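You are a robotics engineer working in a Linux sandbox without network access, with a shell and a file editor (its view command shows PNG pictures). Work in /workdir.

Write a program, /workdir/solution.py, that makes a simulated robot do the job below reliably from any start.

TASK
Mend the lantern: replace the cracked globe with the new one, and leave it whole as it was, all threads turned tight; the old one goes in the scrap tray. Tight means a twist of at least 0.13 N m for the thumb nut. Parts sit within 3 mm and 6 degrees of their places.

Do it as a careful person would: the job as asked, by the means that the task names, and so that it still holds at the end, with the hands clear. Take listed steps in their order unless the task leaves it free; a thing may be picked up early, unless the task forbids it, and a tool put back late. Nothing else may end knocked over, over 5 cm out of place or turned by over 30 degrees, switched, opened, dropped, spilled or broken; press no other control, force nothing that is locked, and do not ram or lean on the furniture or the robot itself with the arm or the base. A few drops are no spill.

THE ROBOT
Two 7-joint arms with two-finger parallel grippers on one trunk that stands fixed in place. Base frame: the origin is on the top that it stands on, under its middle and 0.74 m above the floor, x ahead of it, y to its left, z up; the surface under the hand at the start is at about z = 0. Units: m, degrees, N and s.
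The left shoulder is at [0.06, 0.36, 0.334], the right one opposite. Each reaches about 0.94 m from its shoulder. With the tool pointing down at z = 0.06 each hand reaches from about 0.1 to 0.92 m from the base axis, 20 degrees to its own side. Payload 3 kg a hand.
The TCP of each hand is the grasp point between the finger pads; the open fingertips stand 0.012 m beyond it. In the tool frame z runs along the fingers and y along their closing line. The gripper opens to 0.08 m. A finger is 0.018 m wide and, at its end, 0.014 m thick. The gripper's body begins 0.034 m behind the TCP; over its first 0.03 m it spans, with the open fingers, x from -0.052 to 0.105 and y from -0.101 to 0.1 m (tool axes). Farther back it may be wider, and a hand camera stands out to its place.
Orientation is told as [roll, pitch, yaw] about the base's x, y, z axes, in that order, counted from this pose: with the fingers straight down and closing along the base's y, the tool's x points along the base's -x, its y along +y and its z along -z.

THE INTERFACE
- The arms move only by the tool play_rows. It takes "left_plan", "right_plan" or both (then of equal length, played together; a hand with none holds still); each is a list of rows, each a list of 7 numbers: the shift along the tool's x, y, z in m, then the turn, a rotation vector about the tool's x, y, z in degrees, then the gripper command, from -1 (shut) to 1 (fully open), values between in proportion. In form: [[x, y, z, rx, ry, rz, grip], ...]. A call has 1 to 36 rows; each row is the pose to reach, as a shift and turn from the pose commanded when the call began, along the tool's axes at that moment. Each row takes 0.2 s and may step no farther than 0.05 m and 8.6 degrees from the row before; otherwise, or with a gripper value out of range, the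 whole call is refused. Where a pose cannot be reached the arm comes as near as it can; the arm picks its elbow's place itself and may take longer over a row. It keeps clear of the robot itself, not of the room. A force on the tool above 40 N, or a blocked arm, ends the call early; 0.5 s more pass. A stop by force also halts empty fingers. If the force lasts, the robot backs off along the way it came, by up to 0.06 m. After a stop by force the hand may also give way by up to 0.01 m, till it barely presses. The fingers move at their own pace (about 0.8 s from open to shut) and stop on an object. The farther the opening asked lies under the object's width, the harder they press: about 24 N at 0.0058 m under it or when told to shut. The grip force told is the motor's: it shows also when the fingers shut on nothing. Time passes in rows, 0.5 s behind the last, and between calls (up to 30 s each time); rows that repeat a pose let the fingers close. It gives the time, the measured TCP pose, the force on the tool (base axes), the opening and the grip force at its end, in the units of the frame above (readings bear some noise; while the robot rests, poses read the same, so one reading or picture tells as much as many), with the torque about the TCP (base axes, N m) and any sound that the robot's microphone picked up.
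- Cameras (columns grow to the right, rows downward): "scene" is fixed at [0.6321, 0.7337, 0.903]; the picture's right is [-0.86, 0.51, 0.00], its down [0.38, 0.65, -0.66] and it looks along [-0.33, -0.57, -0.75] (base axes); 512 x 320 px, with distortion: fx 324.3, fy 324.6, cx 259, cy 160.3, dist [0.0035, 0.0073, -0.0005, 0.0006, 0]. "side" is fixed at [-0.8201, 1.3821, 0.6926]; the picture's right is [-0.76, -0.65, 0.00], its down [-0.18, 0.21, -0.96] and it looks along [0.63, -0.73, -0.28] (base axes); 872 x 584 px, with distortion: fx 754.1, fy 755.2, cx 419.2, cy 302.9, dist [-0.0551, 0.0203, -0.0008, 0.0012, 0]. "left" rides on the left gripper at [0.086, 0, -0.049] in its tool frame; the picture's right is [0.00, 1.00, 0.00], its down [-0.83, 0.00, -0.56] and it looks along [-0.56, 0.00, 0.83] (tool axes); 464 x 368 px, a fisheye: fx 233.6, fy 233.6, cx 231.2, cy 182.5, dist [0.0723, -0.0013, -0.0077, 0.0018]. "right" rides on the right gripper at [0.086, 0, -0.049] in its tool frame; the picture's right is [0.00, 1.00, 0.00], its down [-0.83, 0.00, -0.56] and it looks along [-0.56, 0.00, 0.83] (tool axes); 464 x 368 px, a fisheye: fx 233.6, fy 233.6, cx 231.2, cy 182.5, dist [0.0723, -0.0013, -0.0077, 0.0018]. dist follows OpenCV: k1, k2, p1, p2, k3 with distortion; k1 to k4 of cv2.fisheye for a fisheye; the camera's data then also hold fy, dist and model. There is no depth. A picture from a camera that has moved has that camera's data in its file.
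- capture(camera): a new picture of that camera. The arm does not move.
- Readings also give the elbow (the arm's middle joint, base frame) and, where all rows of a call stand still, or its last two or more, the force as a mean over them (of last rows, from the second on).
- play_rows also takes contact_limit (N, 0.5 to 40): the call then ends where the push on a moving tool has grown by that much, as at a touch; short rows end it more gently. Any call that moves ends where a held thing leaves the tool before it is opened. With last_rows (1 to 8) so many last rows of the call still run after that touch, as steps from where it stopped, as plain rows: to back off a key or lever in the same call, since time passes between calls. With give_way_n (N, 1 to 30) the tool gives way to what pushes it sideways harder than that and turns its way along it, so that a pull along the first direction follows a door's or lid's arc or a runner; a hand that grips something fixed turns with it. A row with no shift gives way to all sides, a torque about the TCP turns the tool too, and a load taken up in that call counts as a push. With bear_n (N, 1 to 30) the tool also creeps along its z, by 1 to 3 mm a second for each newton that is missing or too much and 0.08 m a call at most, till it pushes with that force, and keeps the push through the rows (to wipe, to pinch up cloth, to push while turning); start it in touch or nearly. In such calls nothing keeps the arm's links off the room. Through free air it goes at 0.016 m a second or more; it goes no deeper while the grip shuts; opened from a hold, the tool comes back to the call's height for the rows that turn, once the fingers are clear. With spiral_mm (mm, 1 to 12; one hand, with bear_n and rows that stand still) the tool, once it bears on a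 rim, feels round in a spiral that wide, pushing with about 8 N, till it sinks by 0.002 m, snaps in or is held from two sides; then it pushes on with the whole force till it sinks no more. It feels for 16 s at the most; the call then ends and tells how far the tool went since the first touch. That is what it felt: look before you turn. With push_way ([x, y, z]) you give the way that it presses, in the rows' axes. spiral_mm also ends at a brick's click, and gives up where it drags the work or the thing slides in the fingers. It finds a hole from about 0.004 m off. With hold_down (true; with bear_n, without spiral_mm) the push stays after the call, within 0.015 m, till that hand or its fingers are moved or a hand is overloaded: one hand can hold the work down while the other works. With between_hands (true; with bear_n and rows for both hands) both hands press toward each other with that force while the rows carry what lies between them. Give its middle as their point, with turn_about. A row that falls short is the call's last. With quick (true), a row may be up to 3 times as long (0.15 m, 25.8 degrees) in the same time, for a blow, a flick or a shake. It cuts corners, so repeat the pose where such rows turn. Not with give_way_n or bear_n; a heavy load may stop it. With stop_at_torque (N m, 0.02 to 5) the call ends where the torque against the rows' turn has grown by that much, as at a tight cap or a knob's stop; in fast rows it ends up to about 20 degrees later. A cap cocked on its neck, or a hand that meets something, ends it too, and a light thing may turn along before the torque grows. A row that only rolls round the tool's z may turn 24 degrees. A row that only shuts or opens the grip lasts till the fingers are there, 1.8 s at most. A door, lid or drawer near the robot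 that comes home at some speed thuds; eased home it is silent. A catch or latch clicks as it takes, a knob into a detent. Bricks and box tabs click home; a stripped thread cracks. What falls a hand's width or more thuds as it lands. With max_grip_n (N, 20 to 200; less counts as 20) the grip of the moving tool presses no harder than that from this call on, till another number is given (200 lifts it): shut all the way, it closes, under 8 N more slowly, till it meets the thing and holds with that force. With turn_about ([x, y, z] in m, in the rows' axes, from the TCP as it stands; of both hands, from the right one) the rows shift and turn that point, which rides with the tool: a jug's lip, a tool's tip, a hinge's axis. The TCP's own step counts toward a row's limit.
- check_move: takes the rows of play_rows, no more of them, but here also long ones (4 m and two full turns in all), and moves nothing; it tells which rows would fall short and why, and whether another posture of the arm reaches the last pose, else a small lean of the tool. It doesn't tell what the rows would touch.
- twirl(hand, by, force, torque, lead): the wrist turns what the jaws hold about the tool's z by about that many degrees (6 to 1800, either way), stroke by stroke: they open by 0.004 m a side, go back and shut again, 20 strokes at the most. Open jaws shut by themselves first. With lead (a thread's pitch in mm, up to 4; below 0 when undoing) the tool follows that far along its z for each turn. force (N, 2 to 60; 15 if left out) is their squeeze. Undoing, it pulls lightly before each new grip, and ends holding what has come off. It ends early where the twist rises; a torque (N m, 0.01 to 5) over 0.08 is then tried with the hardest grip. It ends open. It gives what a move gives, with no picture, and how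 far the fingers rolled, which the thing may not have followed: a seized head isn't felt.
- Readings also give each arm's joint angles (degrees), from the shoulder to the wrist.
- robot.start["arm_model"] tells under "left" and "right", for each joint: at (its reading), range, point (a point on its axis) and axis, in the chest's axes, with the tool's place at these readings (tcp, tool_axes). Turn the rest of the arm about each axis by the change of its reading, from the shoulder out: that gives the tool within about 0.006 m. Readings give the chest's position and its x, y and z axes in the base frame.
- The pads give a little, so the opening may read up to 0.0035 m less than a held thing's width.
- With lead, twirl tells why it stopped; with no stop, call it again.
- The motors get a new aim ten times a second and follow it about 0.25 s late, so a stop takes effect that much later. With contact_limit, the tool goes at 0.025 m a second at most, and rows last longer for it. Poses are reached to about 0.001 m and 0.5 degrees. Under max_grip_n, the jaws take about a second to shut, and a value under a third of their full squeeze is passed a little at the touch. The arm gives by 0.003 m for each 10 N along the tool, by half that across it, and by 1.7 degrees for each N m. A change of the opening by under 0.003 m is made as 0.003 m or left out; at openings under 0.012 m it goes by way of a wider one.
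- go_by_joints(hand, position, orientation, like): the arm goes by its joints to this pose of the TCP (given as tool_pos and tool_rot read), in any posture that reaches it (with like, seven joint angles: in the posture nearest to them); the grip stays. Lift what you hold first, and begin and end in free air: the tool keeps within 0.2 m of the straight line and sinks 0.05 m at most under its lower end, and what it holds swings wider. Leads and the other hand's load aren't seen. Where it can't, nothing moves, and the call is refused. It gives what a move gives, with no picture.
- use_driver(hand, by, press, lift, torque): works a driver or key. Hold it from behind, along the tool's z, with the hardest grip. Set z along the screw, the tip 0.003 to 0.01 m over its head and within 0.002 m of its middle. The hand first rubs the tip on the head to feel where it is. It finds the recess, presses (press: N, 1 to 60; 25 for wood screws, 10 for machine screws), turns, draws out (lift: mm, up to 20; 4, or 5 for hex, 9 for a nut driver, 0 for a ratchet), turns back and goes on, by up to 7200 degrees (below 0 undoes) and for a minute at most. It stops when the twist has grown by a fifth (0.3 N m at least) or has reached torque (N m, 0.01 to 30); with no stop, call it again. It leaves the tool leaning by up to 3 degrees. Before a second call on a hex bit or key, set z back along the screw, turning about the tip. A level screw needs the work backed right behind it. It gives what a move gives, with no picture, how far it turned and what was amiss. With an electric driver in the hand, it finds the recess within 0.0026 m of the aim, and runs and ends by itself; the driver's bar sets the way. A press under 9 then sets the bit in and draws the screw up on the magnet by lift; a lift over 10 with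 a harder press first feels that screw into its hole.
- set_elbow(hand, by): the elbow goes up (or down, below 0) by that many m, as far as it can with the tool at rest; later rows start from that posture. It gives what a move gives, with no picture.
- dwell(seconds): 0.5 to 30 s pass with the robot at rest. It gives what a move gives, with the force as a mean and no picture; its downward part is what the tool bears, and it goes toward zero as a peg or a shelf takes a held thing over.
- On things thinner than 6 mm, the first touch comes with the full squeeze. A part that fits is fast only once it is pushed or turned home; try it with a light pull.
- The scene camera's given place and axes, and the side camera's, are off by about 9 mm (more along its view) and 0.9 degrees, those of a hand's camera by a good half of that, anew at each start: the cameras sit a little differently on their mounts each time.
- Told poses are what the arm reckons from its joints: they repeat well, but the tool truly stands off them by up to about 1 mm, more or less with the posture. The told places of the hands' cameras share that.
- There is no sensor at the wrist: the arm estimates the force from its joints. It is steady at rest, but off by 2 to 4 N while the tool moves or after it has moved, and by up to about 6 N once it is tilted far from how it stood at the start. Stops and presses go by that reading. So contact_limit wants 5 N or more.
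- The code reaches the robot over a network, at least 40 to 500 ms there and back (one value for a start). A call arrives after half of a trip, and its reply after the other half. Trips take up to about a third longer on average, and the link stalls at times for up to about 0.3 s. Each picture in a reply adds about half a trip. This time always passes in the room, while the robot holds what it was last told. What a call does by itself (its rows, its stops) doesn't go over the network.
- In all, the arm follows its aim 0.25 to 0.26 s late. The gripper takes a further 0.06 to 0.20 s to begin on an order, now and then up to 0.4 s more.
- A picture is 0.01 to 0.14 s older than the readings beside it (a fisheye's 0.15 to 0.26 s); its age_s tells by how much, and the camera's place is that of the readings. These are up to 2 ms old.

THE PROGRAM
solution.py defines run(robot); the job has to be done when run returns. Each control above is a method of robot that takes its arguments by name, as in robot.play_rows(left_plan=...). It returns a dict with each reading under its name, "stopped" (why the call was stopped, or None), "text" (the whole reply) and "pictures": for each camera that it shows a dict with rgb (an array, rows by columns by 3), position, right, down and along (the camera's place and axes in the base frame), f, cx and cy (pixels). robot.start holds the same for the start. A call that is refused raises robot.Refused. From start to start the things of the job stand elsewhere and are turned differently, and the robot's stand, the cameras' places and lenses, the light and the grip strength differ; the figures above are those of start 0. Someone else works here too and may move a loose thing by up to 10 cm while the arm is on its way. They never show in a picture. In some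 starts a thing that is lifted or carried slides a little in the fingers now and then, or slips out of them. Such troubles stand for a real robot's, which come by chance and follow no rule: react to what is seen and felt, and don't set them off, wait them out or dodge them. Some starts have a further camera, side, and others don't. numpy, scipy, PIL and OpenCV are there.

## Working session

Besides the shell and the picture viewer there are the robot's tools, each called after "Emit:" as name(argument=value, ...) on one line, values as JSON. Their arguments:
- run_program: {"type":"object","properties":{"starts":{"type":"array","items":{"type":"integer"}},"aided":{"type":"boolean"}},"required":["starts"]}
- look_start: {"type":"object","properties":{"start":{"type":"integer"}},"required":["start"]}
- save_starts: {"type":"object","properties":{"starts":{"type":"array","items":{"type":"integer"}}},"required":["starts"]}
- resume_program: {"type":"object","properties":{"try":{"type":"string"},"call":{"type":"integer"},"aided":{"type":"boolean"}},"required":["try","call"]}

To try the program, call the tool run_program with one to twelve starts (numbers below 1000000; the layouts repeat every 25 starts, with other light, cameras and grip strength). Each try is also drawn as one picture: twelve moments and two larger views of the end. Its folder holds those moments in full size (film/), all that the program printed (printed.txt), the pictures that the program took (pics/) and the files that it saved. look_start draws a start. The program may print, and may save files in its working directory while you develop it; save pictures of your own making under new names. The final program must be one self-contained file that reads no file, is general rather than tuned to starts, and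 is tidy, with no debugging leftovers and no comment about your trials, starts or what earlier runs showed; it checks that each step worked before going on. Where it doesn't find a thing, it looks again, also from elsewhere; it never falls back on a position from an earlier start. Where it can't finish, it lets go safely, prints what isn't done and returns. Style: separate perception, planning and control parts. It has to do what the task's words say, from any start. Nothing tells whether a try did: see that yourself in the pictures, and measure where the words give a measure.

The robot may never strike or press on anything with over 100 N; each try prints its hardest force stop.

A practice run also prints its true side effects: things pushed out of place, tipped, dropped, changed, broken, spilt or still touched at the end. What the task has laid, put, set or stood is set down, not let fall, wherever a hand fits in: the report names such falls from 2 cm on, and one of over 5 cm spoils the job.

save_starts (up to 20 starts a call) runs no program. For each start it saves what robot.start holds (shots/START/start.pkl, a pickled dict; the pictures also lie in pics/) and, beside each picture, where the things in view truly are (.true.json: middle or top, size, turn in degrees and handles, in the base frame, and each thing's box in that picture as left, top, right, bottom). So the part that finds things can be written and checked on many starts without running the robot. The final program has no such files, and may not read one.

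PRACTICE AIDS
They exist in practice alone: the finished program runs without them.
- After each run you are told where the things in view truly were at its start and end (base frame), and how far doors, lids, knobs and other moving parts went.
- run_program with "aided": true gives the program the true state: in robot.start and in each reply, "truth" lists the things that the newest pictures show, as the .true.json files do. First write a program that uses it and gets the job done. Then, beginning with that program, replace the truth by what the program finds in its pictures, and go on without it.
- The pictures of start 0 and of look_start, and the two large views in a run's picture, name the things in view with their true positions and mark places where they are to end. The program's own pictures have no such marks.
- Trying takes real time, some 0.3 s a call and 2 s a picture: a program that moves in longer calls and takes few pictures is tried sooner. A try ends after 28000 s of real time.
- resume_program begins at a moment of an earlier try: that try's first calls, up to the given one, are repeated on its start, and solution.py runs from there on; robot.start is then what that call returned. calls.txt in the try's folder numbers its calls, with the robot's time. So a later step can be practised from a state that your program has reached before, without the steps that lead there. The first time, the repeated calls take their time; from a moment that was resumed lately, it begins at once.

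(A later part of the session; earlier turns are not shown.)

```bash
cd /workdir && cat src/50_control.py src/60_job.py
```

```text
# ---------------------------------------------------------------- control

class Arm:
    """One arm of the robot: its readings, and moves in the base frame."""

    def __init__(self, robot, hand):
        self.robot, self.hand = robot, hand
        self.grip, self.tilt = 1., 0.
        self.read(robot.start)
        self.aim = self.point, self.axes

    def read(self, reply):
        self.point = np.array(reply[self.hand + '_tool_pos'])
        self.axes = Rotation.from_euler('xyz', reply[self.hand + '_tool_rot'], degrees=True).as_matrix() @ FINGERS_DOWN
        self.joints = np.array(reply[self.hand + '_joint angles'])
        self.force = np.array(reply[self.hand + '_contact_force'])
        self.torque = np.array(reply[self.hand + '_torque'])
        self.opening = reply[self.hand + '_opening']
        self.stopped = reply.get('stopped')

    @property
    def heading(self):
        return np.degrees(np.arctan2(self.aim[1][0, 1], -self.aim[1][1, 1]))

    def call(self, control, aim=None, **arguments):
        """Use one of the robot's controls. aim is the pose that it should end at, if that is known."""
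        try:
            reply = getattr(self.robot, control)(**arguments)
        except self.robot.Refused as refusal:
            raise Trouble(f'{control} was refused: {refusal}') from None
        self.read(reply)
        arrived = aim and not self.stopped and np.linalg.norm(aim[0] - self.point) < 0.006
        self.aim = aim if arrived else (self.point, self.axes)
        return reply

    def play(self, poses, **options):
        """Go through these poses, one a row. Tells whether all were played."""
        for first in range(0, len(poses), 36):
            (origin, axes), some = self.aim, poses[first:first + 36]
            rows = [[*(axes.T @ (point - origin)), *Rotation.from_matrix(axes.T @ turned).as_rotvec(degrees=True), self.grip]
                    for point, turned in some]
            self.call('play_rows', some[-1], **{self.hand + '_plan': np.round(rows, 6).tolist()}, **options)
            if self.stopped:
                return False
        return True

    def line(self, point, turn=0., step=0.03):
        """Poses along a straight line to the point, while the tool turns about the upright and gets to its tilt."""
        origin, axes = self.aim
        lean = Rotation.from_matrix(tool_axes(self.heading, self.tilt) @ axes.T)
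        count = int(max(np.linalg.norm(point - origin) / step, (abs(turn) + np.degrees(lean.magnitude())) / 8)) + 1
        return [(origin + share * (point - origin),
                 (Rotation.from_euler('z', share * turn, degrees=True) * lean ** share).as_matrix() @ axes)
                for share in np.arange(1, count + 1) / count]

    def move(self, point, turn=0., step=0.03):
        """Move through free air."""
        if not self.play(self.line(point, turn, step)) or np.linalg.norm(self.point - point) > 0.006:
            raise Trouble(f'the {self.hand} hand did not get there: {self.stopped}')

    def feel(self, point, step, limit):
        """Move slowly till a touch. Tells whether the point was reached."""
        return self.play(self.line(point, step=step), contact_limit=limit)

    def settle(self, point):
        """Take out what the joints' friction leaves between the aim and the tool."""
        for _ in range(2):
            if np.linalg.norm(point - self.point) > 0.0005:
                self.play(self.line(self.aim[0] + point - self.point))

        letting_go = self.grip == -1 and opening > 0
        self.grip = float(np.clip(opening / 0.04 - 1, -1, 1))
        self.play([self.aim])
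        if letting_go:
            self.aim = self.point, self.aim[1]

    def go(self, postures):
        """Go through these postures by the joints, in steps so short that the arm keeps to the straight way."""
        for start, goal in zip([self.joints] + postures, postures):
            count = int(np.ceil(np.abs(goal - start).max() / 40 - 0.02))
            for share in np.arange(1, count + 1) / max(count, 1):
                joints = start + share * (goal - start)
                point, axes = tool_pose(self.hand, joints)
                angles = Rotation.from_matrix(axes @ FINGERS_DOWN).as_euler('xyz', degrees=True)
                self.call('go_by_joints', (point, axes), hand=self.hand, position=point.tolist(),
                          orientation=angles.tolist(), like=joints.tolist())
                astray = np.linalg.norm(np.subtract(*arm_balls(self.hand, [joints, self.joints])[0][:, 9:]), axis=1).max()
                if self.stopped or astray > 0.06:
                    raise Trouble(f'the {self.hand} arm did not get to its posture: {self.stopped}')
        self.tilt = np.degrees(np.arctan2(self.aim[1][2, 0], -self.aim[1][2, 2]))

    def twirl(self, by, **options):
        """One stroke on the nut, clockwise for by > 0. Gives how far the fingers rolled."""
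        reply = self.call('twirl', hand=self.hand, by=float(by), force=20, lead=PITCH * np.sign(by), **options)
        self.grip = -1. if self.opening < NUT.width + 0.004 else self.opening / 0.04 - 1
        return abs(reply['fingers rolled'])

    def capture(self):
        """A picture from the hand's camera, taken once the arm is at rest."""
        time.sleep(0.3)
        return self.robot.capture(camera=self.hand)['pictures'][self.hand]


# ---------------------------------------------------------------- the job

OPEN = 0.08
TIGHT = 0.17    # N m; the least twist that counts, with a margin
CAMERA = np.array([0.086, 0., -0.049])
# Survey views of the right hand, mirrored for the left: the camera's place, the hand's heading.
SURVEY = (((0.38, -0.45, 0.56), 180.), ((0.60, -0.28, 0.56), 90.), ((0.32, -0.12, 0.56), 150.), ((0.28, 0.10, 0.54), 100.))


class Moved(Trouble):
    """A thing is not where the plan took it to be."""


class Job:
    def __init__(self, robot, sight):
        self.arms = {hand: Arm(robot, hand) for hand in HANDS}
        self.sight = sight
        self.random = np.random.default_rng(0)
        unknown = np.all([np.linalg.norm(map_points() - (ARM_FOOT * m)[:2], axis=-1) > 0.19 for m in MIRROR.values()], 0)
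        self.world = World(0.28 * unknown)
        self.spots = {}
        self.turned = {GUARD: 0., HOOD: 0.}

    def planner(self, slack=1.):
        return Planner(self.world, self.random, slack)

    def postures(self):
        return {hand: arm.joints for hand, arm in self.arms.items()}

    def present(self, arm, slack):
        """The arm as it stands, as the one way to go on from."""
        return Ways(self.world, arm.hand, arm.tilt, slack, joints=arm.joints[None], point=arm.aim[0][None],
                    heading=np.array([arm.heading]))

    # Moves that keep clear of what is known

    def by_joints(self, arm, goal):
        route = self.planner().route(arm.hand, arm.joints, goal, idle=self.arms[other(arm.hand)].joints)
        if route is None:
            raise Trouble(f'there is no way for the {arm.hand} arm')
        arm.go(route)

    def travel(self, arm, goal):
        """Put the other arm out of the way and take this one to a posture."""
        idle = self.arms[other(arm.hand)]
        if np.linalg.norm(idle.point - tool_pose(idle.hand, REST)[0]) > 0.03:
            self.by_joints(idle, REST)
        self.by_joints(arm, goal)

    def glide(self, arm, point, turn=0., step=0.03, **check):
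        """Move the tool along a straight line."""
        if not len(self.present(arm, 0.1).follow(point[None], turn, **check)):
            raise Trouble(f'the way of the {arm.hand} hand is not free')
        arm.move(point, turn, step)

    # Looking

    def survey(self):
        pictures = []
        for arm in self.arms.values():
            arm.move(np.append(arm.point[:2], 0.48))
        for hand in ('right', 'left'):
            arm = self.arms[hand]
            for place, heading in SURVEY:
                heading *= MIRROR[hand][1]
                point = place * MIRROR[hand] - tool_axes(heading, 34.) @ CAMERA
                ways = self.planner().postures(hand, [point], [heading], 34., 200)
                if len(ways):
                    self.travel(arm, ways.best(1, np.abs(ways['joints'] - arm.joints).max(1) / 40)['joints'][0])
                    pictures.append(self.sight.look(arm, 'survey'))
        heights, feet = self.sight.survey(pictures)
        self.world = World(heights)
        self.world.feet = feet | {part: feet[LANTERN] + part.seat * UP
                                  for part in (ROD, OLD_GLOBE, REFLECTOR, GUARD, HOOD, NUT)}

    def check_place(self, arm, thing, tag):
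        """Look at a thing, with all that stands on the same spot, and correct its place."""
        feet = self.world.feet
        stack = self.world.things_at(feet[thing])
        shift = self.sight.find(self.sight.look(arm, tag), {part: feet[part] for part in stack})
        if shift is None:
            raise Trouble(f'the {thing.name} is not to be seen')
        for part in stack:
            feet[part] = feet[part] + shift
        if np.linalg.norm(shift) > 0.02:
            raise Moved(f'the {thing.name} has been moved')

    # Taking and placing

    def take(self, part, plan):
        arm, grasp, feet = self.arms[plan.hand], plan.grasp, self.world.feet
        there = self.world.things_at(feet[part])
        self.travel(arm, plan.entry)
        if arm.opening < OPEN - 0.003:
            arm.set_grip(OPEN)
        if arm.point[2] > look_point(feet[part], plan.heading, grasp)[2] + 0.03:
            self.check_place(arm, part, 'entry')
            self.glide(arm, look_point(feet[part], plan.heading, grasp), skip=there)
        self.check_place(arm, part, 'look')
        point = grasp_point(feet[part], plan.heading, grasp)
        self.glide(arm, point + 0.4 * (look_point(feet[part], plan.heading, grasp) - point), skip=there)
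        if not arm.feel(point, 0.005, 12):
            raise Trouble(f'the fingers met something on their way to the {part.name}')
        arm.settle(point)
        arm.set_grip(0)
        if abs(arm.opening - part.width) > 0.003:
            raise Trouble(f'the fingers did not get the {part.name}')

    def way_on(self, arm, part, grasp, goals, turns):
        """The best way on for a hand that has hold of the part."""
        for slack in (1, 0.5, 0.25):
            ways = self.planner(slack).carry_ways(self.present(arm, slack), part, grasp, np.array(goals), np.array(turns), 500)
            if len(ways):
                return {name: column[0] for name, column in ways.best(1, ways['effort']).columns.items()}
        raise Trouble(f'there is no way on for the {part.name}')

    def carry(self, arm, part, grasp, way):
        """Lift the part and take it over its goal. Gives the things in the hand, with their heights over its foot."""
        feet, load = self.world.feet, (part, grasp)
        foot, there = feet[part], self.world.things_at(feet[part])
        carried = {thing: feet[thing][2] - foot[2] for thing in self.world.riders(part)}
        way_out = self.world.way_out(part)
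        if way_out.any():
            self.glide(arm, arm.aim[0] + way_out, step=0.01, skip=there)
        if LANTERN in there and not arm.feel(arm.aim[0] + 0.015 * UP, 0.005, 10):
            raise Trouble(f'the {part.name} does not come off')
        self.glide(arm, np.append(arm.aim[0][:2], way['lift'] + grasp.height), step=0.02, skip=there, load=load)
        for thing in carried:
            del feet[thing]
        over_goal = np.append(way['goal'][:2], way['lift'])
        self.glide(arm, grasp_point(over_goal, arm.heading + way['turn'], grasp), way['turn'], load=load)
        return carried

    def holding_point(self, arm, part, grasp, goal):
        """Where the TCP has to be for the part in the hand to stand on the goal."""
        foot = self.sight.held(self.sight.look(arm, 'held'), part, arm.point - grasp_point(0, arm.heading, grasp))
        if foot is None:
            raise Trouble(f'the {part.name} is not in the hand')
        return goal + arm.point - foot

    def set_down(self, arm, part, grasp, goal):
        point = self.holding_point(arm, part, grasp, goal)
        self.glide(arm, point + 0.012 * UP, skip=self.world.things_at(goal), load=(part, grasp))
        arm.feel(point - 0.001 * UP, 0.002, 8)

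    def put_on(self, arm, part, grasp, goal):
        point = self.holding_point(arm, part, grasp, goal)
        check = dict(skip=self.world.things_at(goal))
        self.glide(arm, np.append(point[:2], arm.aim[0][2]), **check)
        meets = {NUT: 0.19, HOOD: 0.183, GUARD: 0.106, REFLECTOR: 0.19, NEW_GLOBE: 0.062}[part] - part.seat
        if part in (GUARD, NEW_GLOBE):
            arm.feel(point + (meets + 0.004) * UP, 0.005, 10)
        else:
            self.glide(arm, point + (meets + 0.004) * UP, step=0.01, **check)
        arm.settle(point + (meets + 0.004) * UP)
        self.sight.look(arm, 'meet')
        end = point + (0.007 * UP if part is NUT else 0)
        for attempt in range(4):
            drop = arm.aim[0][2] - end[2]
            aim = np.append(arm.aim[0][:2], end[2])
            if drop > 0.02:
                arm.feel(arm.aim[0] - 0.012 * UP, 0.002, 12) and arm.feel(aim + 0.006 * UP, 0.005, 12) and arm.feel(aim - 0.001 * UP, 0.002, 8)
            else:
                arm.feel(aim - 0.001 * UP, 0.002, 8)
            print('   put', part.name, attempt, round(1000 * (arm.point[2] - end[2]), 1), (arm.stopped or '')[:60])
            if arm.point[2] - end[2] < 0.002:
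                return
            arm.play([arm.aim] * 3, bear_n=7, spiral_mm=5, push_way=(arm.aim[1].T @ -UP).tolist())
        raise Trouble(f'the {part.name} does not go on')

    def leave(self, arm, part, grasp):
        """Let go of a part, see that it stands where it should, and go up."""
        there = self.world.things_at(self.world.feet[part])
        arm.set_grip(OPEN)
        self.glide(arm, look_point(self.world.feet[part], arm.heading, grasp), skip=there)
        self.check_place(arm, part, 'left')
        self.glide(arm, entry_point(arm.aim[0]), skip=there)

    def transfer(self, part, plan, turns):
        arm = self.arms[plan.hand]
        self.take(part, plan)
        if part is NUT and LANTERN in self.world.things_at(self.world.feet[NUT]):
            self.unscrew(arm)
        way = self.way_on(arm, part, plan.grasp, [plan.goal], turns)
        carried = self.carry(arm, part, plan.grasp, way)
        on_lantern = LANTERN in self.world.things_at(way['goal'])
        (self.put_on if on_lantern else self.set_down)(arm, part, plan.grasp, way['goal'])
        self.world.feet.update({thing: way['goal'] + rise * UP for thing, rise in carried.items()})
        if part in self.turned:
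            self.turned[part] += way['turn']
        if part is NUT and on_lantern:
            self.screw_on(arm)
        self.leave(arm, part, plan.grasp)

    def move_part(self, part, grasps, goals, turns=ANY_TURN):
        """Take a part to one of the goals. Tells whether there was a way."""
        for slack in (1, 0.5):
            plan = self.planner(slack).transfer(part, grasps, goals, self.postures(), turns)
            if plan:
                self.transfer(part, plan, turns)
                return True
        return False

    # The thread

    def swing(self, arm):
        """The headings between which the hand can roll over the nut."""
        check, ends = dict(skip=self.world.things_at(self.world.feet[LANTERN])), []
        for step in (-10, 10):
            ways, end = self.present(arm, 0.3), arm.heading
            for _ in range(9):
                ways = ways.follow(ways['point'], step, **check)
                if not len(ways) or not JOINT_MIN[6] + 20 < ways['joints'][0, 6] < JOINT_MAX[6] - 20:
                    break
                end += step
            ends.append(end)
        if ends[1] - ends[0] < 20:
            raise Trouble('there is no room to turn the thumb nut')
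        return ends

    def wind_up(self, arm, point, swing, turn):
        """Bring the open hand to a heading from which it can make this turn over the nut."""
        middle = sum(swing) / 2
        heading = middle + wrapped(arm.heading - middle)
        fits = swing[0] - 2 <= heading + turn <= swing[1] + 2
        arm.move(point, 0. if fits else swing[int(turn < 0)] - heading)
        arm.settle(point)

    def pressed_stroke(self, arm, point, swing, turn):
        """Turn the nut while pressing on it, so that the lantern stays put. Gives the twist left at the end."""
        self.wind_up(arm, point, swing, turn)
        arm.set_grip(0)
        if abs(arm.opening - NUT.width) > 0.003:
            raise Trouble('the fingers did not get the thumb nut')
        arm.play(arm.line(arm.aim[0] - 0.003 * UP))
        arm.play(arm.line(arm.aim[0] - 0.001 * UP, turn))
        twist = arm.torque[2]
        arm.set_grip(NUT.width + 0.016)
        print('      stroke', turn, round((arm.torque[2] - twist) * np.sign(turn), 2), arm.point)
        return (arm.torque[2] - twist) * np.sign(turn)

    def unscrew(self, arm):
        point, swing = grasp_point(self.world.feet[NUT], 0., NUT.fit), self.swing(arm)
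        arm.set_grip(NUT.width + 0.016)
        turned, easy = 0., 0
        for _ in range(150):
            if easy < 2:
                easy = easy + 1 if self.pressed_stroke(arm, point, swing, 20) < 0.05 else 0
                continue
            self.wind_up(arm, point + turned / 360 * PITCH / 1000 * UP, swing, swing[1] - swing[0])
            turned += arm.twirl(swing[0] - swing[1])
            if arm.grip < -0.9:
                self.world.feet[NUT] = arm.point - NUT.fit.height * UP
                print('   off after', turned, arm.point, swing)
                return
            if arm.stopped:
                print('   ', arm.stopped)
                easy = 0
            if turned > 1.5 * THREAD:
                break
        raise Trouble('the thumb nut does not come off')

    def screw_on(self, arm):
        """Run the nut down till shortly before its seat, then feel for the seat and tighten in short strokes."""
        point, swing = grasp_point(self.world.feet[NUT], 0., NUT.fit), self.swing(arm)
        arm.set_grip(NUT.width + 0.016)
        left = THREAD
        while left > 150:
            by = min(swing[1] - swing[0], left - 140)
            self.wind_up(arm, point + left / 360 * PITCH / 1000 * UP, swing, -by)
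            left -= max(arm.twirl(by), 10)
            if arm.stopped:
                print('   ', left, arm.stopped)
        for _ in range(60):
            twists = [self.pressed_stroke(arm, point, swing, -18)]
            while 0.07 < max(twists) and len(twists) < 9:
                twists.append(self.pressed_stroke(arm, point, swing, -8))
                if len(twists) > 3 and max(twists[1:]) > TIGHT:
                    return
                if len(twists) > 2 and max(twists[1:]) < 0.05:
                    break
        raise Trouble('the thumb nut does not get tight')

    # The steps

    def on_lantern(self, part):
        return part in self.world.things_at(self.world.feet[LANTERN])

    def stage(self, part, grasps, goal):
        """Move a part to a spot from which it can be taken to the goal."""
        for slack in (1, 0.5):
            spots = self.planner(slack).spots_in_reach(part, grasps, goal, self.world.free_spots(part))
            if self.move_part(part, part.loose, spots):
                return
        raise Trouble(f'there is no way to move the {part.name}')

    def take_off(self, part):
        if not (self.move_part(part, [part.fit], [self.spots[part]])
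                or self.move_part(part, [part.fit], self.world.free_spots(part))):
            self.stage(NEW_GLOBE, [NEW_GLOBE.fit], self.world.feet[LANTERN] + NEW_GLOBE.seat * UP)

    def fit(self, part):
        goal = self.world.feet[LANTERN] + part.seat * UP
        turns = ANY_TURN
        if part in self.turned:
            turns = turns[(turns + self.turned[part]) % (90 if part is GUARD else 30) == 0]
        if not (self.move_part(part, [part.fit], [goal], turns) or self.move_part(part, [part.fit], [goal])):
            self.stage(part, [part.fit], goal)

    def scrap(self):
        goal = self.world.feet[TRAY] + TRAY_FLOOR * UP
        if not self.move_part(OLD_GLOBE, OLD_GLOBE.loose, [goal]):
            self.stage(OLD_GLOBE, OLD_GLOBE.loose, goal)

    def next_step(self):
        """What is to be done next, in words and as a function; None when all is done."""
        if self.on_lantern(OLD_GLOBE):
            part = next(part for part in (NUT, HOOD, GUARD, OLD_GLOBE) if self.on_lantern(part))
            return f'take off the {part.name}', lambda: self.take_off(part)
        for part in (NEW_GLOBE, REFLECTOR, OLD_GLOBE, GUARD, HOOD, NUT):
            if part is OLD_GLOBE:
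                if TRAY not in self.world.things_at(self.world.feet[part]):
                    return 'put the cracked globe in the tray', self.scrap
            elif not self.on_lantern(part):
                return f'put on the {part.name}', lambda: self.fit(part)
        return None

    def run(self):
        self.survey()
        self.spots = self.planner().share_out_table(self.postures())
        for _ in range(25):
            step = self.next_step()
            if step is None:
                break
            print(step[0])
            try:
                step[1]()
            except Moved as trouble:
                print('   ', trouble)
                for arm in self.arms.values():
                    arm.move(entry_point(arm.aim[0]))
        for arm in self.arms.values():
            self.by_joints(arm, REST)
```

```bash
cd /workdir && cat dev/devlib.py dev/aided.py dev/pv.py dev/data.py dev/t_map.py dev/t_find.py dev/vis0.py dev/m2.py dev/lay2.py; ls runs; ls runs/027_start11 | head -30
```

```text
import pickle,builtins,traceback
def print(*a):
    with open('log.txt','a') as f: builtins.print(*a,file=f)
    t=' '.join(map(str,a))
    if any(k in t for k in('TROUBLE','has been moved','yaw tight','CRASH','RESULT')): builtins.print(t[:400])
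def save(name,pic,**more):
    cv2.imwrite(name+'.png',pic['rgb'][:,:,::-1])
    pickle.dump(dict(pic={k:v for k,v in pic.items() if k!='rgb'},**more),open(name+'.pkl','wb'))
class Spy:
    """robot proxy that keeps the truth and saves pictures"""
    def __init__(s,robot):
        s.r=robot; s.Refused=robot.Refused; s.start=robot.start; s.truth={}; s.seen=set(); s.n=0; s.calls=0; s.tag=''; s.last=robot.start; s.meta={}; s.note(robot.start)
    def note(s,rep):
        t=rep.get('truth')
        if t:
            t=t['things'] if isinstance(t,dict) else t
            s.seen={x['name'] for x in t}
            for x in t: s.truth[x['name']]=x
    def __getattr__(s,name):
        def f(**kw):
            rep=getattr(s.r,name)(**kw); s.note(rep); s.calls+=1
            if rep.get('stopped'): print('      [stop]',s.calls,name,rep['stopped'][:150])
            if 'sound' in rep or 'heard' in rep['text']: print('      [sound]',s.calls,{k:v for k,v in rep.items() if 'sound' in k or 'heard' in k})
            if name=='capture':
                c=kw['camera']; s.n+=1; s.file=f'p{s.n:03d}_{c[0]}_{s.tag}'
                save(s.file,rep['pictures'][c],truth=dict(s.truth),seen=s.seen,hand=c,meta=dict(s.meta),read={k:v for k,v in s.last.items() if k not in('pictures','truth','text','arm_model')})
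            elif name!='check_move': s.last=rep
            return rep
        return f
NAMES={'thumb nut':'thumb nut','hood':'lantern hood','guard':'wire guard','reflector':'lantern reflector','new globe':'new globe','cracked globe':'cracked globe','lantern':'lantern base','rod':'lantern base','tray':'lamp scrap'}
def true_foot(spy,part):
    t=spy.truth.get(NAMES[part.name])
    if part is TRAY and 'scrap tray' in spy.truth: return np.array(spy.truth['scrap tray']['centre'][:2]+[0.])
    if t is None: return None
    if part is TRAY: return np.array(t['top'][:2]+[0.])
    c=np.array(t['centre'],float)
    if part in(LANTERN,ROD):
        a=np.radians(t['yaw']); return np.array([c[0]-.003*np.cos(a),c[1]-.003*np.sin(a),0])
    return c-part.height/2*UP
class TrueSight:
    def __init__(s,spy): s.spy=spy; s.job=None
    def look(s,arm,tag=''):
        s.spy.tag=tag; s.spy.meta={'feet':{k.name:v for k,v in s.job.world.feet.items()},'part':getattr(s.job,'part',None)}
        return arm.capture()
    def survey(s,pics):
        T=dict(s.spy.truth)
        for n,d in (('spare globes box',[.6,-.2,0]),('lamp cells box',[.6,-.4,0])): T.setdefault(n,{'centre':d,'yaw':-90,'size':[.2,.13,.09]})
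        return true_heights(T),{p:true_foot(s.spy,p) for p in(LANTERN,NEW_GLOBE,TRAY)}
    def find(s,pic,stack):
        for p in stack:
            if NAMES[p.name] not in s.spy.truth: continue
            t=s.spy.truth[NAMES[p.name]]; f=true_foot(s.spy,p)
            if p not in(TRAY,ROD) and (t['tilt']>1 or abs(f[2]-stack[p][2])>.0021 or np.linalg.norm((f-stack[p])[:2])>.004): print('   !!',s.spy.file,p.name,'off',((f-stack[p])*1000).round(),'tilt',t['tilt'],'seen',t['name'] in s.spy.seen)
        ps=[p for p in stack if NAMES[p.name] in s.spy.seen and (p is not TRAY or len(stack)==1)]
        if not ps: print('   not seen',s.spy.file); return np.zeros(3)
        return np.mean([(true_foot(s.spy,p)-stack[p])*[1,1,0] for p in ps],0)
    def held(s,pic,part,guess):
        f=true_foot(s.spy,part); t=s.spy.truth[NAMES[part.name]]
        if np.linalg.norm(f-guess)>.0025 or t['tilt']>1 or t['name'] not in s.spy.seen: print('   !!',s.spy.file,'held off',((f-guess)*1000).round(),'tilt',t['tilt'],'seen',t['name'] in s.spy.seen)
        return f if t['name'] in s.spy.seen else guess
class DevJob(Job):
    def transfer(s,part,plan,turns):
        s.part=part.name
        print('   t',s.sight.spy.last['time_s'],plan.hand,'tilt',plan.grasp.tilt,'hd',plan.heading,'turn',plan.turn,'goal',plan.goal.round(2),'merit',round(plan.merit,1),plan.entry.round())
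        return super().transfer(part,plan,turns)
    def glide(s,arm,point,turn=0.,step=0.03,**check):
        w=s.present(arm,-10).follow(point[None],turn,**check)
        super().glide(arm,point,turn,step,**check)
        if len(w) and np.abs(w['joints'][0]-arm.joints).max()>5: print('   drift',(arm.joints-w['joints'][0]).round())
    def yaws(s,arm,tag):
        s.sight.look(arm,tag); T=s.sight.spy.truth; print('   yaw',tag,'base',T['lantern base']['yaw'],'nut',T['thumb nut']['yaw'],'rel',(T['thumb nut']['yaw']-T['lantern base']['yaw'])%360,'z',T['thumb nut']['centre'][2],'t',s.sight.spy.last['time_s'])
    def unscrew(s,arm):
        s.yaws(arm,'before'); super().unscrew(arm); s.yaws(arm,'off')
    def screw_on(s,arm):
        s.yaws(arm,'on'); super().screw_on(arm); s.yaws(arm,'tight')
def run(robot):
    spy=Spy(robot); sight=TrueSight(spy); job=sight.job=DevJob(spy,sight)
    try: job.run()
    except Trouble as e:
        print('TROUBLE',e,'call',spy.calls); print(spy.last['text'][:600])
        for h in HANDS: sight.look(job.arms[h],'trouble')
        print({k:(v.get('centre'),v.get('tilt')) for k,v in spy.truth.items()})
    except Exception: print('CRASH',traceback.format_exc()[-380:])
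# offline access to the real perception
import glob,pickle,os,sys,time
exec(''.join(open(f).read() for f in sorted(glob.glob('/workdir/src/[0-4]*.py'))))
from vis0 import load,sheet,crop,foot as tfoot
NAMES={NUT:'thumb nut',HOOD:'lantern hood',GUARD:'wire guard',REFLECTOR:'lantern reflector',NEW_GLOBE:'new globe',OLD_GLOBE:'cracked globe',LANTERN:'lantern base',ROD:'lantern base',TRAY:'scrap tray'}
from pv import *
def runs(pat='02[3567]_*'): return sorted(glob.glob('/workdir/runs/'+pat))
MC=pickle.load(open('mounts2.pkl','rb')) if os.path.exists('mounts2.pkl') else {}
def mount(run,h):
    if (run,h) not in MC:
        ps=[load(f)['pic'] for f in sorted(glob.glob(f'{run}/p*_{h}_survey.pkl'))[:4]]
        MC[run,h]=find_mount(ps) if ps else None; pickle.dump(MC,open('mounts2.pkl','wb'))
    return MC[run,h]
def feet(d):
    o={}
    for p,n in NAMES.items():
        t=d['truth'].get(n)
        if t is None and p is TRAY and 'lamp scrap' in d['truth']: t=dict(centre=d['truth']['lamp scrap']['top'])
        if t is None or t.get('tilt',0)>0: continue
        if p is TRAY: o[p]=np.array(t['centre'][:2]+[0.])
        else: o[p]=tfoot(dict(d,seen={n}),n)
    return o
def stacks(d):
    F=feet(d); out=[]
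    for p in F:
        s={q:f for q,f in F.items() if np.hypot(*(f-F[p])[:2])<.02}
        if next(iter(s)) is p and any(NAMES[q] in d['seen'] for q in s): out.append(s)
    return out
def table_hue(run,h):
    key=(run,h,'t')
    if key not in MC:
        g=np.moveaxis(np.mgrid[.15:.45:.01,-.35:.35:.01,0:1],0,-1).reshape(-1,3); T=[]
        for f in glob.glob(f'{run}/p*_{h}_survey.pkl'):
            d=load(f); v=View(d['pic'],mount(run,h),d['opening']); U=v.pixels(g); T.append(sample(v.hue,U)[sample(v.clear,U)>.99])
        T=np.concatenate(T); t=np.median(T,0)
        for _ in range(5): t=T[np.linalg.norm(T-t,axis=1)<.1].mean(0)
        MC[key]=t; pickle.dump(MC,open('mounts2.pkl','wb'))
    return MC[key]
def view(d):
    run=os.path.dirname(d['file']); h=d['hand'][0]; v=View(d['pic'],mount(run,h),d['opening']); v.sort_colours(table_hue(run,h)); return v
def pics(tags,pat='02[3567]_*'):
    for run in runs(pat):
        for f in sorted(glob.glob(f'{run}/p*.pkl')):
            if f[:-4].split('_')[-1] in tags: yield load(f)
def label(s): return '+'.join(p.name.replace('thumb ','').replace(' globe','')[:4] for p in s if p is not ROD)
from data import *
ims=[]
for run in runs('027_*')+runs('023_*')[:3]:
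    ds=[load(f) for f in sorted(glob.glob(run+'/p*survey.pkl'))]; vs=[view(d) for d in ds]; F=feet(ds[-1])
    t=time.time(); top=table_top(vs); P=map_points(); found={}; msg=''
    G=grid(.9,.005)+[.3,0,0]; G=G[map_lookup(np.float32(top),G)>.5]
    for p,s,col,h in((LANTERN,(LANTERN,ROD,OLD_GLOBE,REFLECTOR,GUARD,HOOD,NUT),'green',.15),(TRAY,(TRAY,),'red',.03),(NEW_GLOBE,(NEW_GLOBE,),'glass',.02)):
        s={q:(q.seat if p is LANTERN else 0)*UP for q in s}
        a,n=colour_votes(vs,'table',P+.0*UP); keep=ndimage.binary_dilation(a<.7*n,iterations=2)
        c=best_shifts(vs,s,G[map_lookup(np.float32(keep),G)>.5],.1,4); r=[]
        for b in c:
            b=climb(lambda X:match(vs,s,np.c_[X,0*X[:,0]],'coarse'),b[:2],[.004,.004],4,50); b=np.r_[b,0]; r.append((match(vs,s,b[None],'coarse')[0],b))
        r.sort(key=lambda e:-e[0]); found[p]=r[0][1]; other=max([e[0] for e in r if np.linalg.norm(e[1]-r[0][1])>.04]+[0])
        msg+=f' {p.name[:4]} {((r[0][1]-F[p])[:2]*1e3).round()} {r[0][0]:.2f}/{other:.2f}'
    Hh=clutter_heights(vs,top,found); print(run[-11:],msg,round(time.time()-t,1),flush=True)
    im=cv2.applyColorMap(np.uint8(Hh/.28*255),cv2.COLORMAP_VIRIDIS); im[trunk_distance(P)<0.005]=255
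    for p,f in found.items(): im[np.linalg.norm(P-f,axis=-1)<p.radius]=(0,0,255)
    for n in('leaflet','spare globes box','lamp cells box'):
        t=ds[-1]['truth'].get(n)
        if t:
            a=np.radians(t['yaw']); d=P[...,:2]-t['centre'][:2]; u=d@[np.cos(a),np.sin(a)]; v=d@[-np.sin(a),np.cos(a)]; m=(abs(u)<t['size'][0]/2)&(abs(v)<t['size'][1]/2); im[m&~ndimage.binary_erosion(m)]=(255,0,255)
    im=cv2.resize(im[::-1,::-1],None,fx=2.5,fy=2.5,interpolation=0); cv2.putText(im,run[-11:],(3,14),0,.5,(0,0,255)); ims.append(im)
sheet(ims,4)
from data import *
import collections
R=[]
for d in pics(('look','left','entry'),'02[367]_*'):
    v=view(d); ss=stacks(d)
    if not ss: continue
    aim=v.tcp+.04*v.tool_axes[:,2]
    s=min(ss,key=lambda s:np.hypot(*(next(iter(s.values()))-aim)[:2]))
    if np.hypot(*(next(iter(s.values()))-aim)[:2])>.05: continue
    def sc(G,g): e,c=match([v],s,G,g); return e+.4*c
    G=grid(.016,.002)+[.0007,-.0009,0]; b=G[sc(G,'coarse').argmax()]; G=b+grid(.003,.0005); b=G[sc(G,'fine').argmax()]
    e,c=match([v],s,b[None],'fine')[:,0]; best=(-1,)
    for t in grid(.105,.042):
        G=t+grid(.0195,.003); q=sc(G,'coarse'); q[np.linalg.norm(G,axis=1)<.015]=-1
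        if q.max()>best[0]: best=(q.max(),G[q.argmax()])
    G=best[1]+grid(.003,.001); fb=G[sc(G,'fine').argmax()]; fe,fc=match([v],s,fb[None],'fine')[:,0]
    hd=np.arctan2(v.tool_axes[0,1],-v.tool_axes[1,1]); bl=Rotation.from_euler('z',-hd).apply(b)
    R.append((label(s),d['tag'],d['file'],bl[:2]*1e3,e,c,fe,fc,sc(b[None],'coarse')[0],best[0],[(p.name,*match([v],s,b[None],'fine',p)[:,0]) for p in s],fb))
pickle.dump(R,open('find.pkl','wb'))
for k in sorted({r[0] for r in R}):
    r=[x for x in R if x[0]==k]; E=np.array([x[3] for x in r]); A=np.array([x[4:10] for x in r])
    print(f'{k:32s}',len(r),'mean',E.mean(0).round(1),'sd',E.std(0).round(1),'max',np.linalg.norm(E,axis=1).max().round(1),'true e',np.percentile(A[:,0],[0,50]).round(2),'c',np.percentile(A[:,1],[0,50]).round(2),'false e',np.percentile(A[:,2],[50,100]).round(2),'margin',(A[:,0]+.4*A[:,1]-A[:,2]-.4*A[:,3]).min().round(2),(A[:,4]-A[:,5]).min().round(2))
# offline helpers: data set, views, edge score, CEM
import pickle,glob,cv2,numpy as np,os,sys
from scipy.spatial.transform import Rotation
UP=np.array([0,0,1.])
H={'thumb nut':.02,'lantern hood':.036,'wire guard':.097,'lantern reflector':.021,'new globe':.07,'cracked globe':.07}
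def load(f):
    d=pickle.load(open(f,'rb')); d['pic']['rgb']=cv2.imread(f[:-4]+'.png')[:,:,::-1].copy(); d['file']=f; d['tag']=f[:-4].split('_')[-1]
    h=d['hand']; r=d['read']; d['opening']=r[h+'_opening']; d['tcp']=np.array(r[h+'_tool_pos'])
    d['R']=Rotation.from_euler('xyz',r[h+'_tool_rot'],degrees=True).as_matrix()@np.diag([-1,1,-1.]); return d
def foot(d,n):
    t=d['truth'].get(n)
    if t is None or n not in d['seen'] or t.get('tilt',0)>0: return None
    c=np.array(t['centre'],float)
    if n=='lantern base':
        a=np.radians(t['yaw']); return np.array([c[0]-.003*np.cos(a),c[1]-.003*np.sin(a),0])
    f=c-H[n]/2*UP
    for z in(0,.052,.14,.176,.115,.063,.004):
        if abs(f[2]-z)<.0012: f[2]=z
    return f
class V:
    def __init__(s,pic,blur=1.):
        s.p=pic; s.T=np.column_stack([pic['right'],pic['down'],pic['along']]); s.o=np.array(pic['position']); s.set(blur)
    def set(s,blur):
        im=cv2.GaussianBlur(np.sqrt(s.p['rgb'].astype(np.float32)+8),(0,0),blur)
        s.gx=cv2.Sobel(im,-1,1,0,ksize=1)*blur/2; s.gy=cv2.Sobel(im,-1,0,1,ksize=1)*blur/2
    def cam(s,P): return (P-s.o)@s.T
    def lens(s,Q):
        x,y,z=np.moveaxis(Q,-1,0); r=np.hypot(x,y)+1e-9; a=np.arctan2(r,z); k=a*np.polyval([*s.p['dist'][::-1],1],a*a)/r
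        return np.stack([s.p['f']*k*x+s.p['cx'],s.p['fy']*k*y+s.p['cy']],-1)
    def proj(s,P,m):
        m=np.asarray(m); Q=s.cam(P)
        if m.ndim==1: return s.lens((Q-m[:3])@Rotation.from_rotvec(m[3:]).as_matrix())
        return s.lens((Q[None]-m[:,None,:3])@Rotation.from_rotvec(m[:,3:]).as_matrix())
    def eye(s,m): return s.o+s.T@m[:3]
    def normals(s,P,D,m):
        t=s.proj(P+1e-4*D,m)-s.proj(P,m); t/=np.linalg.norm(t,axis=-1,keepdims=True)+1e-12; return t[...,::-1]*[1,-1]
    def grad(s,U,N):
        U=np.atleast_2d(U.astype(np.float32)); sh=U.shape; U=U.reshape(-1,sh[-2],2)
        g=cv2.remap(s.gx,U,None,cv2.INTER_LINEAR).reshape(sh[:-1]+(3,))*N[...,:1]+cv2.remap(s.gy,U,None,cv2.INTER_LINEAR).reshape(sh[:-1]+(3,))*N[...,1:]
        return g
    def edge(s,U,N):
        g=np.linalg.norm(s.grad(U,N),axis=-1); return g/(g+1.0)
def ring(c,r,z,n=36):
    a=np.arange(n)*2*np.pi/n+r*999; d=np.stack([np.cos(a),np.sin(a),0*a],1); return c+r*d+z*UP,np.cross(UP,d)
def cem(score,x,sig,rounds=14,n=200,rng=np.random.default_rng(0)):
    C=np.diag(np.array(sig,float)**2); x=np.array(x,float)
    for i in range(rounds):
        X=rng.multivariate_normal(x,C,n,method='cholesky'); X[0]=x; s=score(X); E=X[np.argsort(-s)[:n//8]]
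        C=.3*C+.7*(E-x).T@(E-x)/len(E); x=E.mean(0)
    return x,score(x[None])[0]
def sheet(ims,cols,f='/workdir/pics/m.png'):
    Hh=max(i.shape[0] for i in ims);W=max(i.shape[1] for i in ims)
    out=np.zeros((Hh*-(-len(ims)//cols),W*cols,3),np.uint8)
    for i,im in enumerate(ims): out[i//cols*Hh:i//cols*Hh+im.shape[0],i%cols*W:i%cols*W+im.shape[1]]=im
    cv2.imwrite(f,out)
def crop(rgb,U,c,half,k,gamma=.7,label=''):
    x0,y0=c[0]-half,c[1]-half; im=(255*(rgb[:,:,::-1]/255.)**gamma).astype(np.uint8)
    im=cv2.warpAffine(im,np.array([[k,0,-k*x0],[0,k,-k*y0]],float),(int(2*half*k),)*2,flags=cv2.INTER_CUBIC)
    for u in (np.reshape(U,(-1,2))-[x0,y0])*k: cv2.circle(im,tuple(np.round(u*16).astype(int).tolist()),14,(0,255,255),-1,cv2.LINE_AA,4)
    cv2.putText(im,label,(2,12),0,.4,(255,255,0),1); return im
import sys,cv2,numpy as np,glob,os
# m2.py cols scale glob[:x0,y0,x1,y1]...
cols=int(sys.argv[1]);k=float(sys.argv[2]);ims=[]
for n in sys.argv[3:]:
    crop=None
    if ':' in n: n,c=n.split(':'); crop=list(map(int,c.split(',')))
    for f in sorted(glob.glob(n if n.endswith('.png') else n+'.png')):
        im=cv2.imread(f)
        if crop: im=im[crop[1]:crop[3],crop[0]:crop[2]]
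        im=cv2.resize(im,None,fx=k,fy=k,interpolation=cv2.INTER_CUBIC if k>1 else cv2.INTER_AREA)
        cv2.putText(im,f.split('/')[-2].replace('start','s')+'/'+os.path.basename(f)[:-4] if '/' in f else f,(3,14),0,0.45,(255,255,0),1); ims.append(im)
H=max(i.shape[0] for i in ims);W=max(i.shape[1] for i in ims)
rows=-(-len(ims)//cols);out=np.zeros((H*rows,W*cols,3),np.uint8)
for i,im in enumerate(ims): out[i//cols*H:i//cols*H+im.shape[0],i%cols*W:i%cols*W+im.shape[1]]=im
cv2.imwrite('/workdir/pics/m.png',out)
def true_heights(T):
    P=map_points(); H=np.zeros(MAP_SHAPE)
    for n in('leaflet','spare globes box','lamp cells box'):
        t=T[n]; a=np.radians(t['yaw']); d=P-t['centre'][:2]
        u=d@[np.cos(a),np.sin(a)]; v=d@[-np.sin(a),np.cos(a)]
        m=(abs(u)<t['size'][0]/2+.005)&(abs(v)<t['size'][1]/2+.005); h=np.full(MAP_SHAPE,t['size'][2])
        if n=='leaflet': h=np.clip((v+.11)*2.2,0.02,.265)
        H[m]=np.maximum(H[m],np.ceil(h[m]/.02)*.02)
    H[(P[...,0]>0.72)|(abs(P[...,1])>0.8)|(P[...,0]<-0.22)]=0.28
    return H
003_start0
004_start0
005_start0
006_start0
007_start0
008_start0
009_start0
010_start0
011_start0
012_start0
013_start0
014_start0
015_start0
016_start0
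017_start0
018_start0
019_start0
020_start1
020_start18
020_start22
020_start8
021_start0
022_start0
022_start2
023_start0
023_start2
023_start3
024_start2
024_start3
024_start4
024_start5
024_start6
024_start9
025_start10
025_start4
025_start5
025_start6
025_start7
025_start9
026_start4
027_start1
027_start10
027_start11
027_start12
027_start13
027_start14
027_start15
027_start5
027_start6
027_start7
027_start8
027_start9
calls.txt
film
film.png
log.txt
p001_r_survey.pkl
p001_r_survey.png
p002_r_survey.pkl
p002_r_survey.png
p003_r_survey.pkl
p003_r_survey.png
p004_r_survey.pkl
p004_r_survey.png
p005_l_survey.pkl
p005_l_survey.png
p006_l_survey.pkl
p006_l_survey.png
p007_l_survey.pkl
p007_l_survey.png
p008_l_survey.pkl
p008_l_survey.png
p009_l_look.pkl
p009_l_look.png
p010_l_before.pkl
p010_l_before.png
p011_l_off.pkl
p011_l_off.png
p012_l_held.pkl
p012_l_held.png
p013_l_left.pkl
p013_l_left.png
```

```bash
cd /workdir && python3 dev/m2.py 4 0.8 'runs/027_start5/p0*_held' 'runs/027_start5/p0*_meet' && ls runs/027_start5/*.png | wc -l && cat runs/027_start5/log.txt | cut -c1-150 | grep -v stroke | head -70
```

```text
55
take off the thumb nut
   t 59.9 right tilt 0 hd 315.0 turn -45.0 goal [0.33 0.21 0.  ] merit 2.1 [ 28.  58.  69.  78. -53.  80. -39.]
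   yaw before base -99.0 nut -99.0 rel 0.0 z 0.186 t 97.8
      [stop] 120 twirl it has come off its thread and is still held
   off after 2210.0 [0.2853 0.3189 0.2041] [np.float64(-85.00000000015714), np.float64(44.999999999842856)]
   yaw off base -99.0 nut 13.0 rel 112.0 z 0.198 t 542.5
take off the hood
   t 560.4 right tilt 0 hd 330.0 turn 0.0 goal [ 0.42 -0.21  0.  ] merit 2.4 [ 28.  59.  70.  79. -55.  79. -53.]
take off the guard
   t 588.2 left tilt 75 hd 97.5 turn 0.0 goal [0.15 0.24 0.  ] merit 1.7 [ 20.  -2.  29. 149. -33. 102. -19.]
take off the cracked globe
   t 630.2 left tilt 75 hd 120.0 turn -30.0 goal [0.42 0.12 0.  ] merit 3.3 [ 18.   6.  20. 139. -24. 108. -12.]
   drift [ 5. -0. -5.  0.  1. -1. -1.]
   !! p022_l_held held off [-0. -2. -5.] tilt 7 seen True
      [stop] 185 play_rows stopped in row 7 (left hand): the force on the tool changed by as much as was asked; the commanded pose now lies on the row
put on the new globe
   t 660.5 left tilt 75 hd 112.5 turn 0.0 goal [0.29 0.32 0.05] merit 3.2 [ 11.  29.  52. 119. -15. 121.  13.]
      [stop] 203 play_rows stopped in row 8 (left hand): the force on the tool changed by as much as was asked; the commanded pose now lies on the row
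   put new globe 0 0.1 stopped in row 8 (left hand): the force on the tool changed 
put on the reflector
   t 695.0 left tilt 75 hd 82.5 turn 30.0 goal [0.29 0.32 0.12] merit 3.2 [ 25.  32.  37. 108. -50. 120. -20.]
      [stop] 226 play_rows stopped in row 4 (left hand): the force on the tool changed by as much as was asked; the commanded pose now lies on the row
   put reflector 0 0.5 stopped in row 4 (left hand): the force on the tool changed 
put the cracked globe in the tray
   t 731.2 left tilt 0 hd 90.0 turn 0.0 goal [ 0.19 -0.16  0.  ] merit 4.1 [-62.  66. 104. 141. -64.  80. -10.]
put on the guard
   t 769.5 left tilt 75 hd 120.0 turn 0.0 goal [0.29 0.32 0.05] merit 3.6 [ 29.   0.  29. 145.  -3. 109.  -1.]
   put guard 0 0.1 
put on the hood
   t 808.5 right tilt 0 hd 330.0 turn 0.0 goal [0.29 0.32 0.14] merit 2.0 [-78.  73. 108. 148. -66.  85. -79.]
   put hood 0 1.1 
put on the thumb nut
   t 860.0 right tilt 0 hd 315.0 turn 0.0 goal [0.29 0.32 0.18] merit 3.0 [  5.  47.  73. 103. -48.  69. -41.]
      [stop] 317 play_rows stopped in row 6 (right hand): the force on the tool changed by as much as was asked; the commanded pose now lies on the ro
   put thumb nut 0 6.8 stopped in row 6 (right hand): the force on the tool changed
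      [stop] 318 play_rows stopped in row 3 (right hand): it sank and bears again, or is held from two sides; the commanded pose is now the measured o
   put thumb nut 1 0.8 
   yaw on base -99.0 nut -77.0 rel 22.0 z 0.193 t 888.0
   yaw tight base -101.0 nut -102.0 rel 359.0 z 0.186 t 1316.2
```

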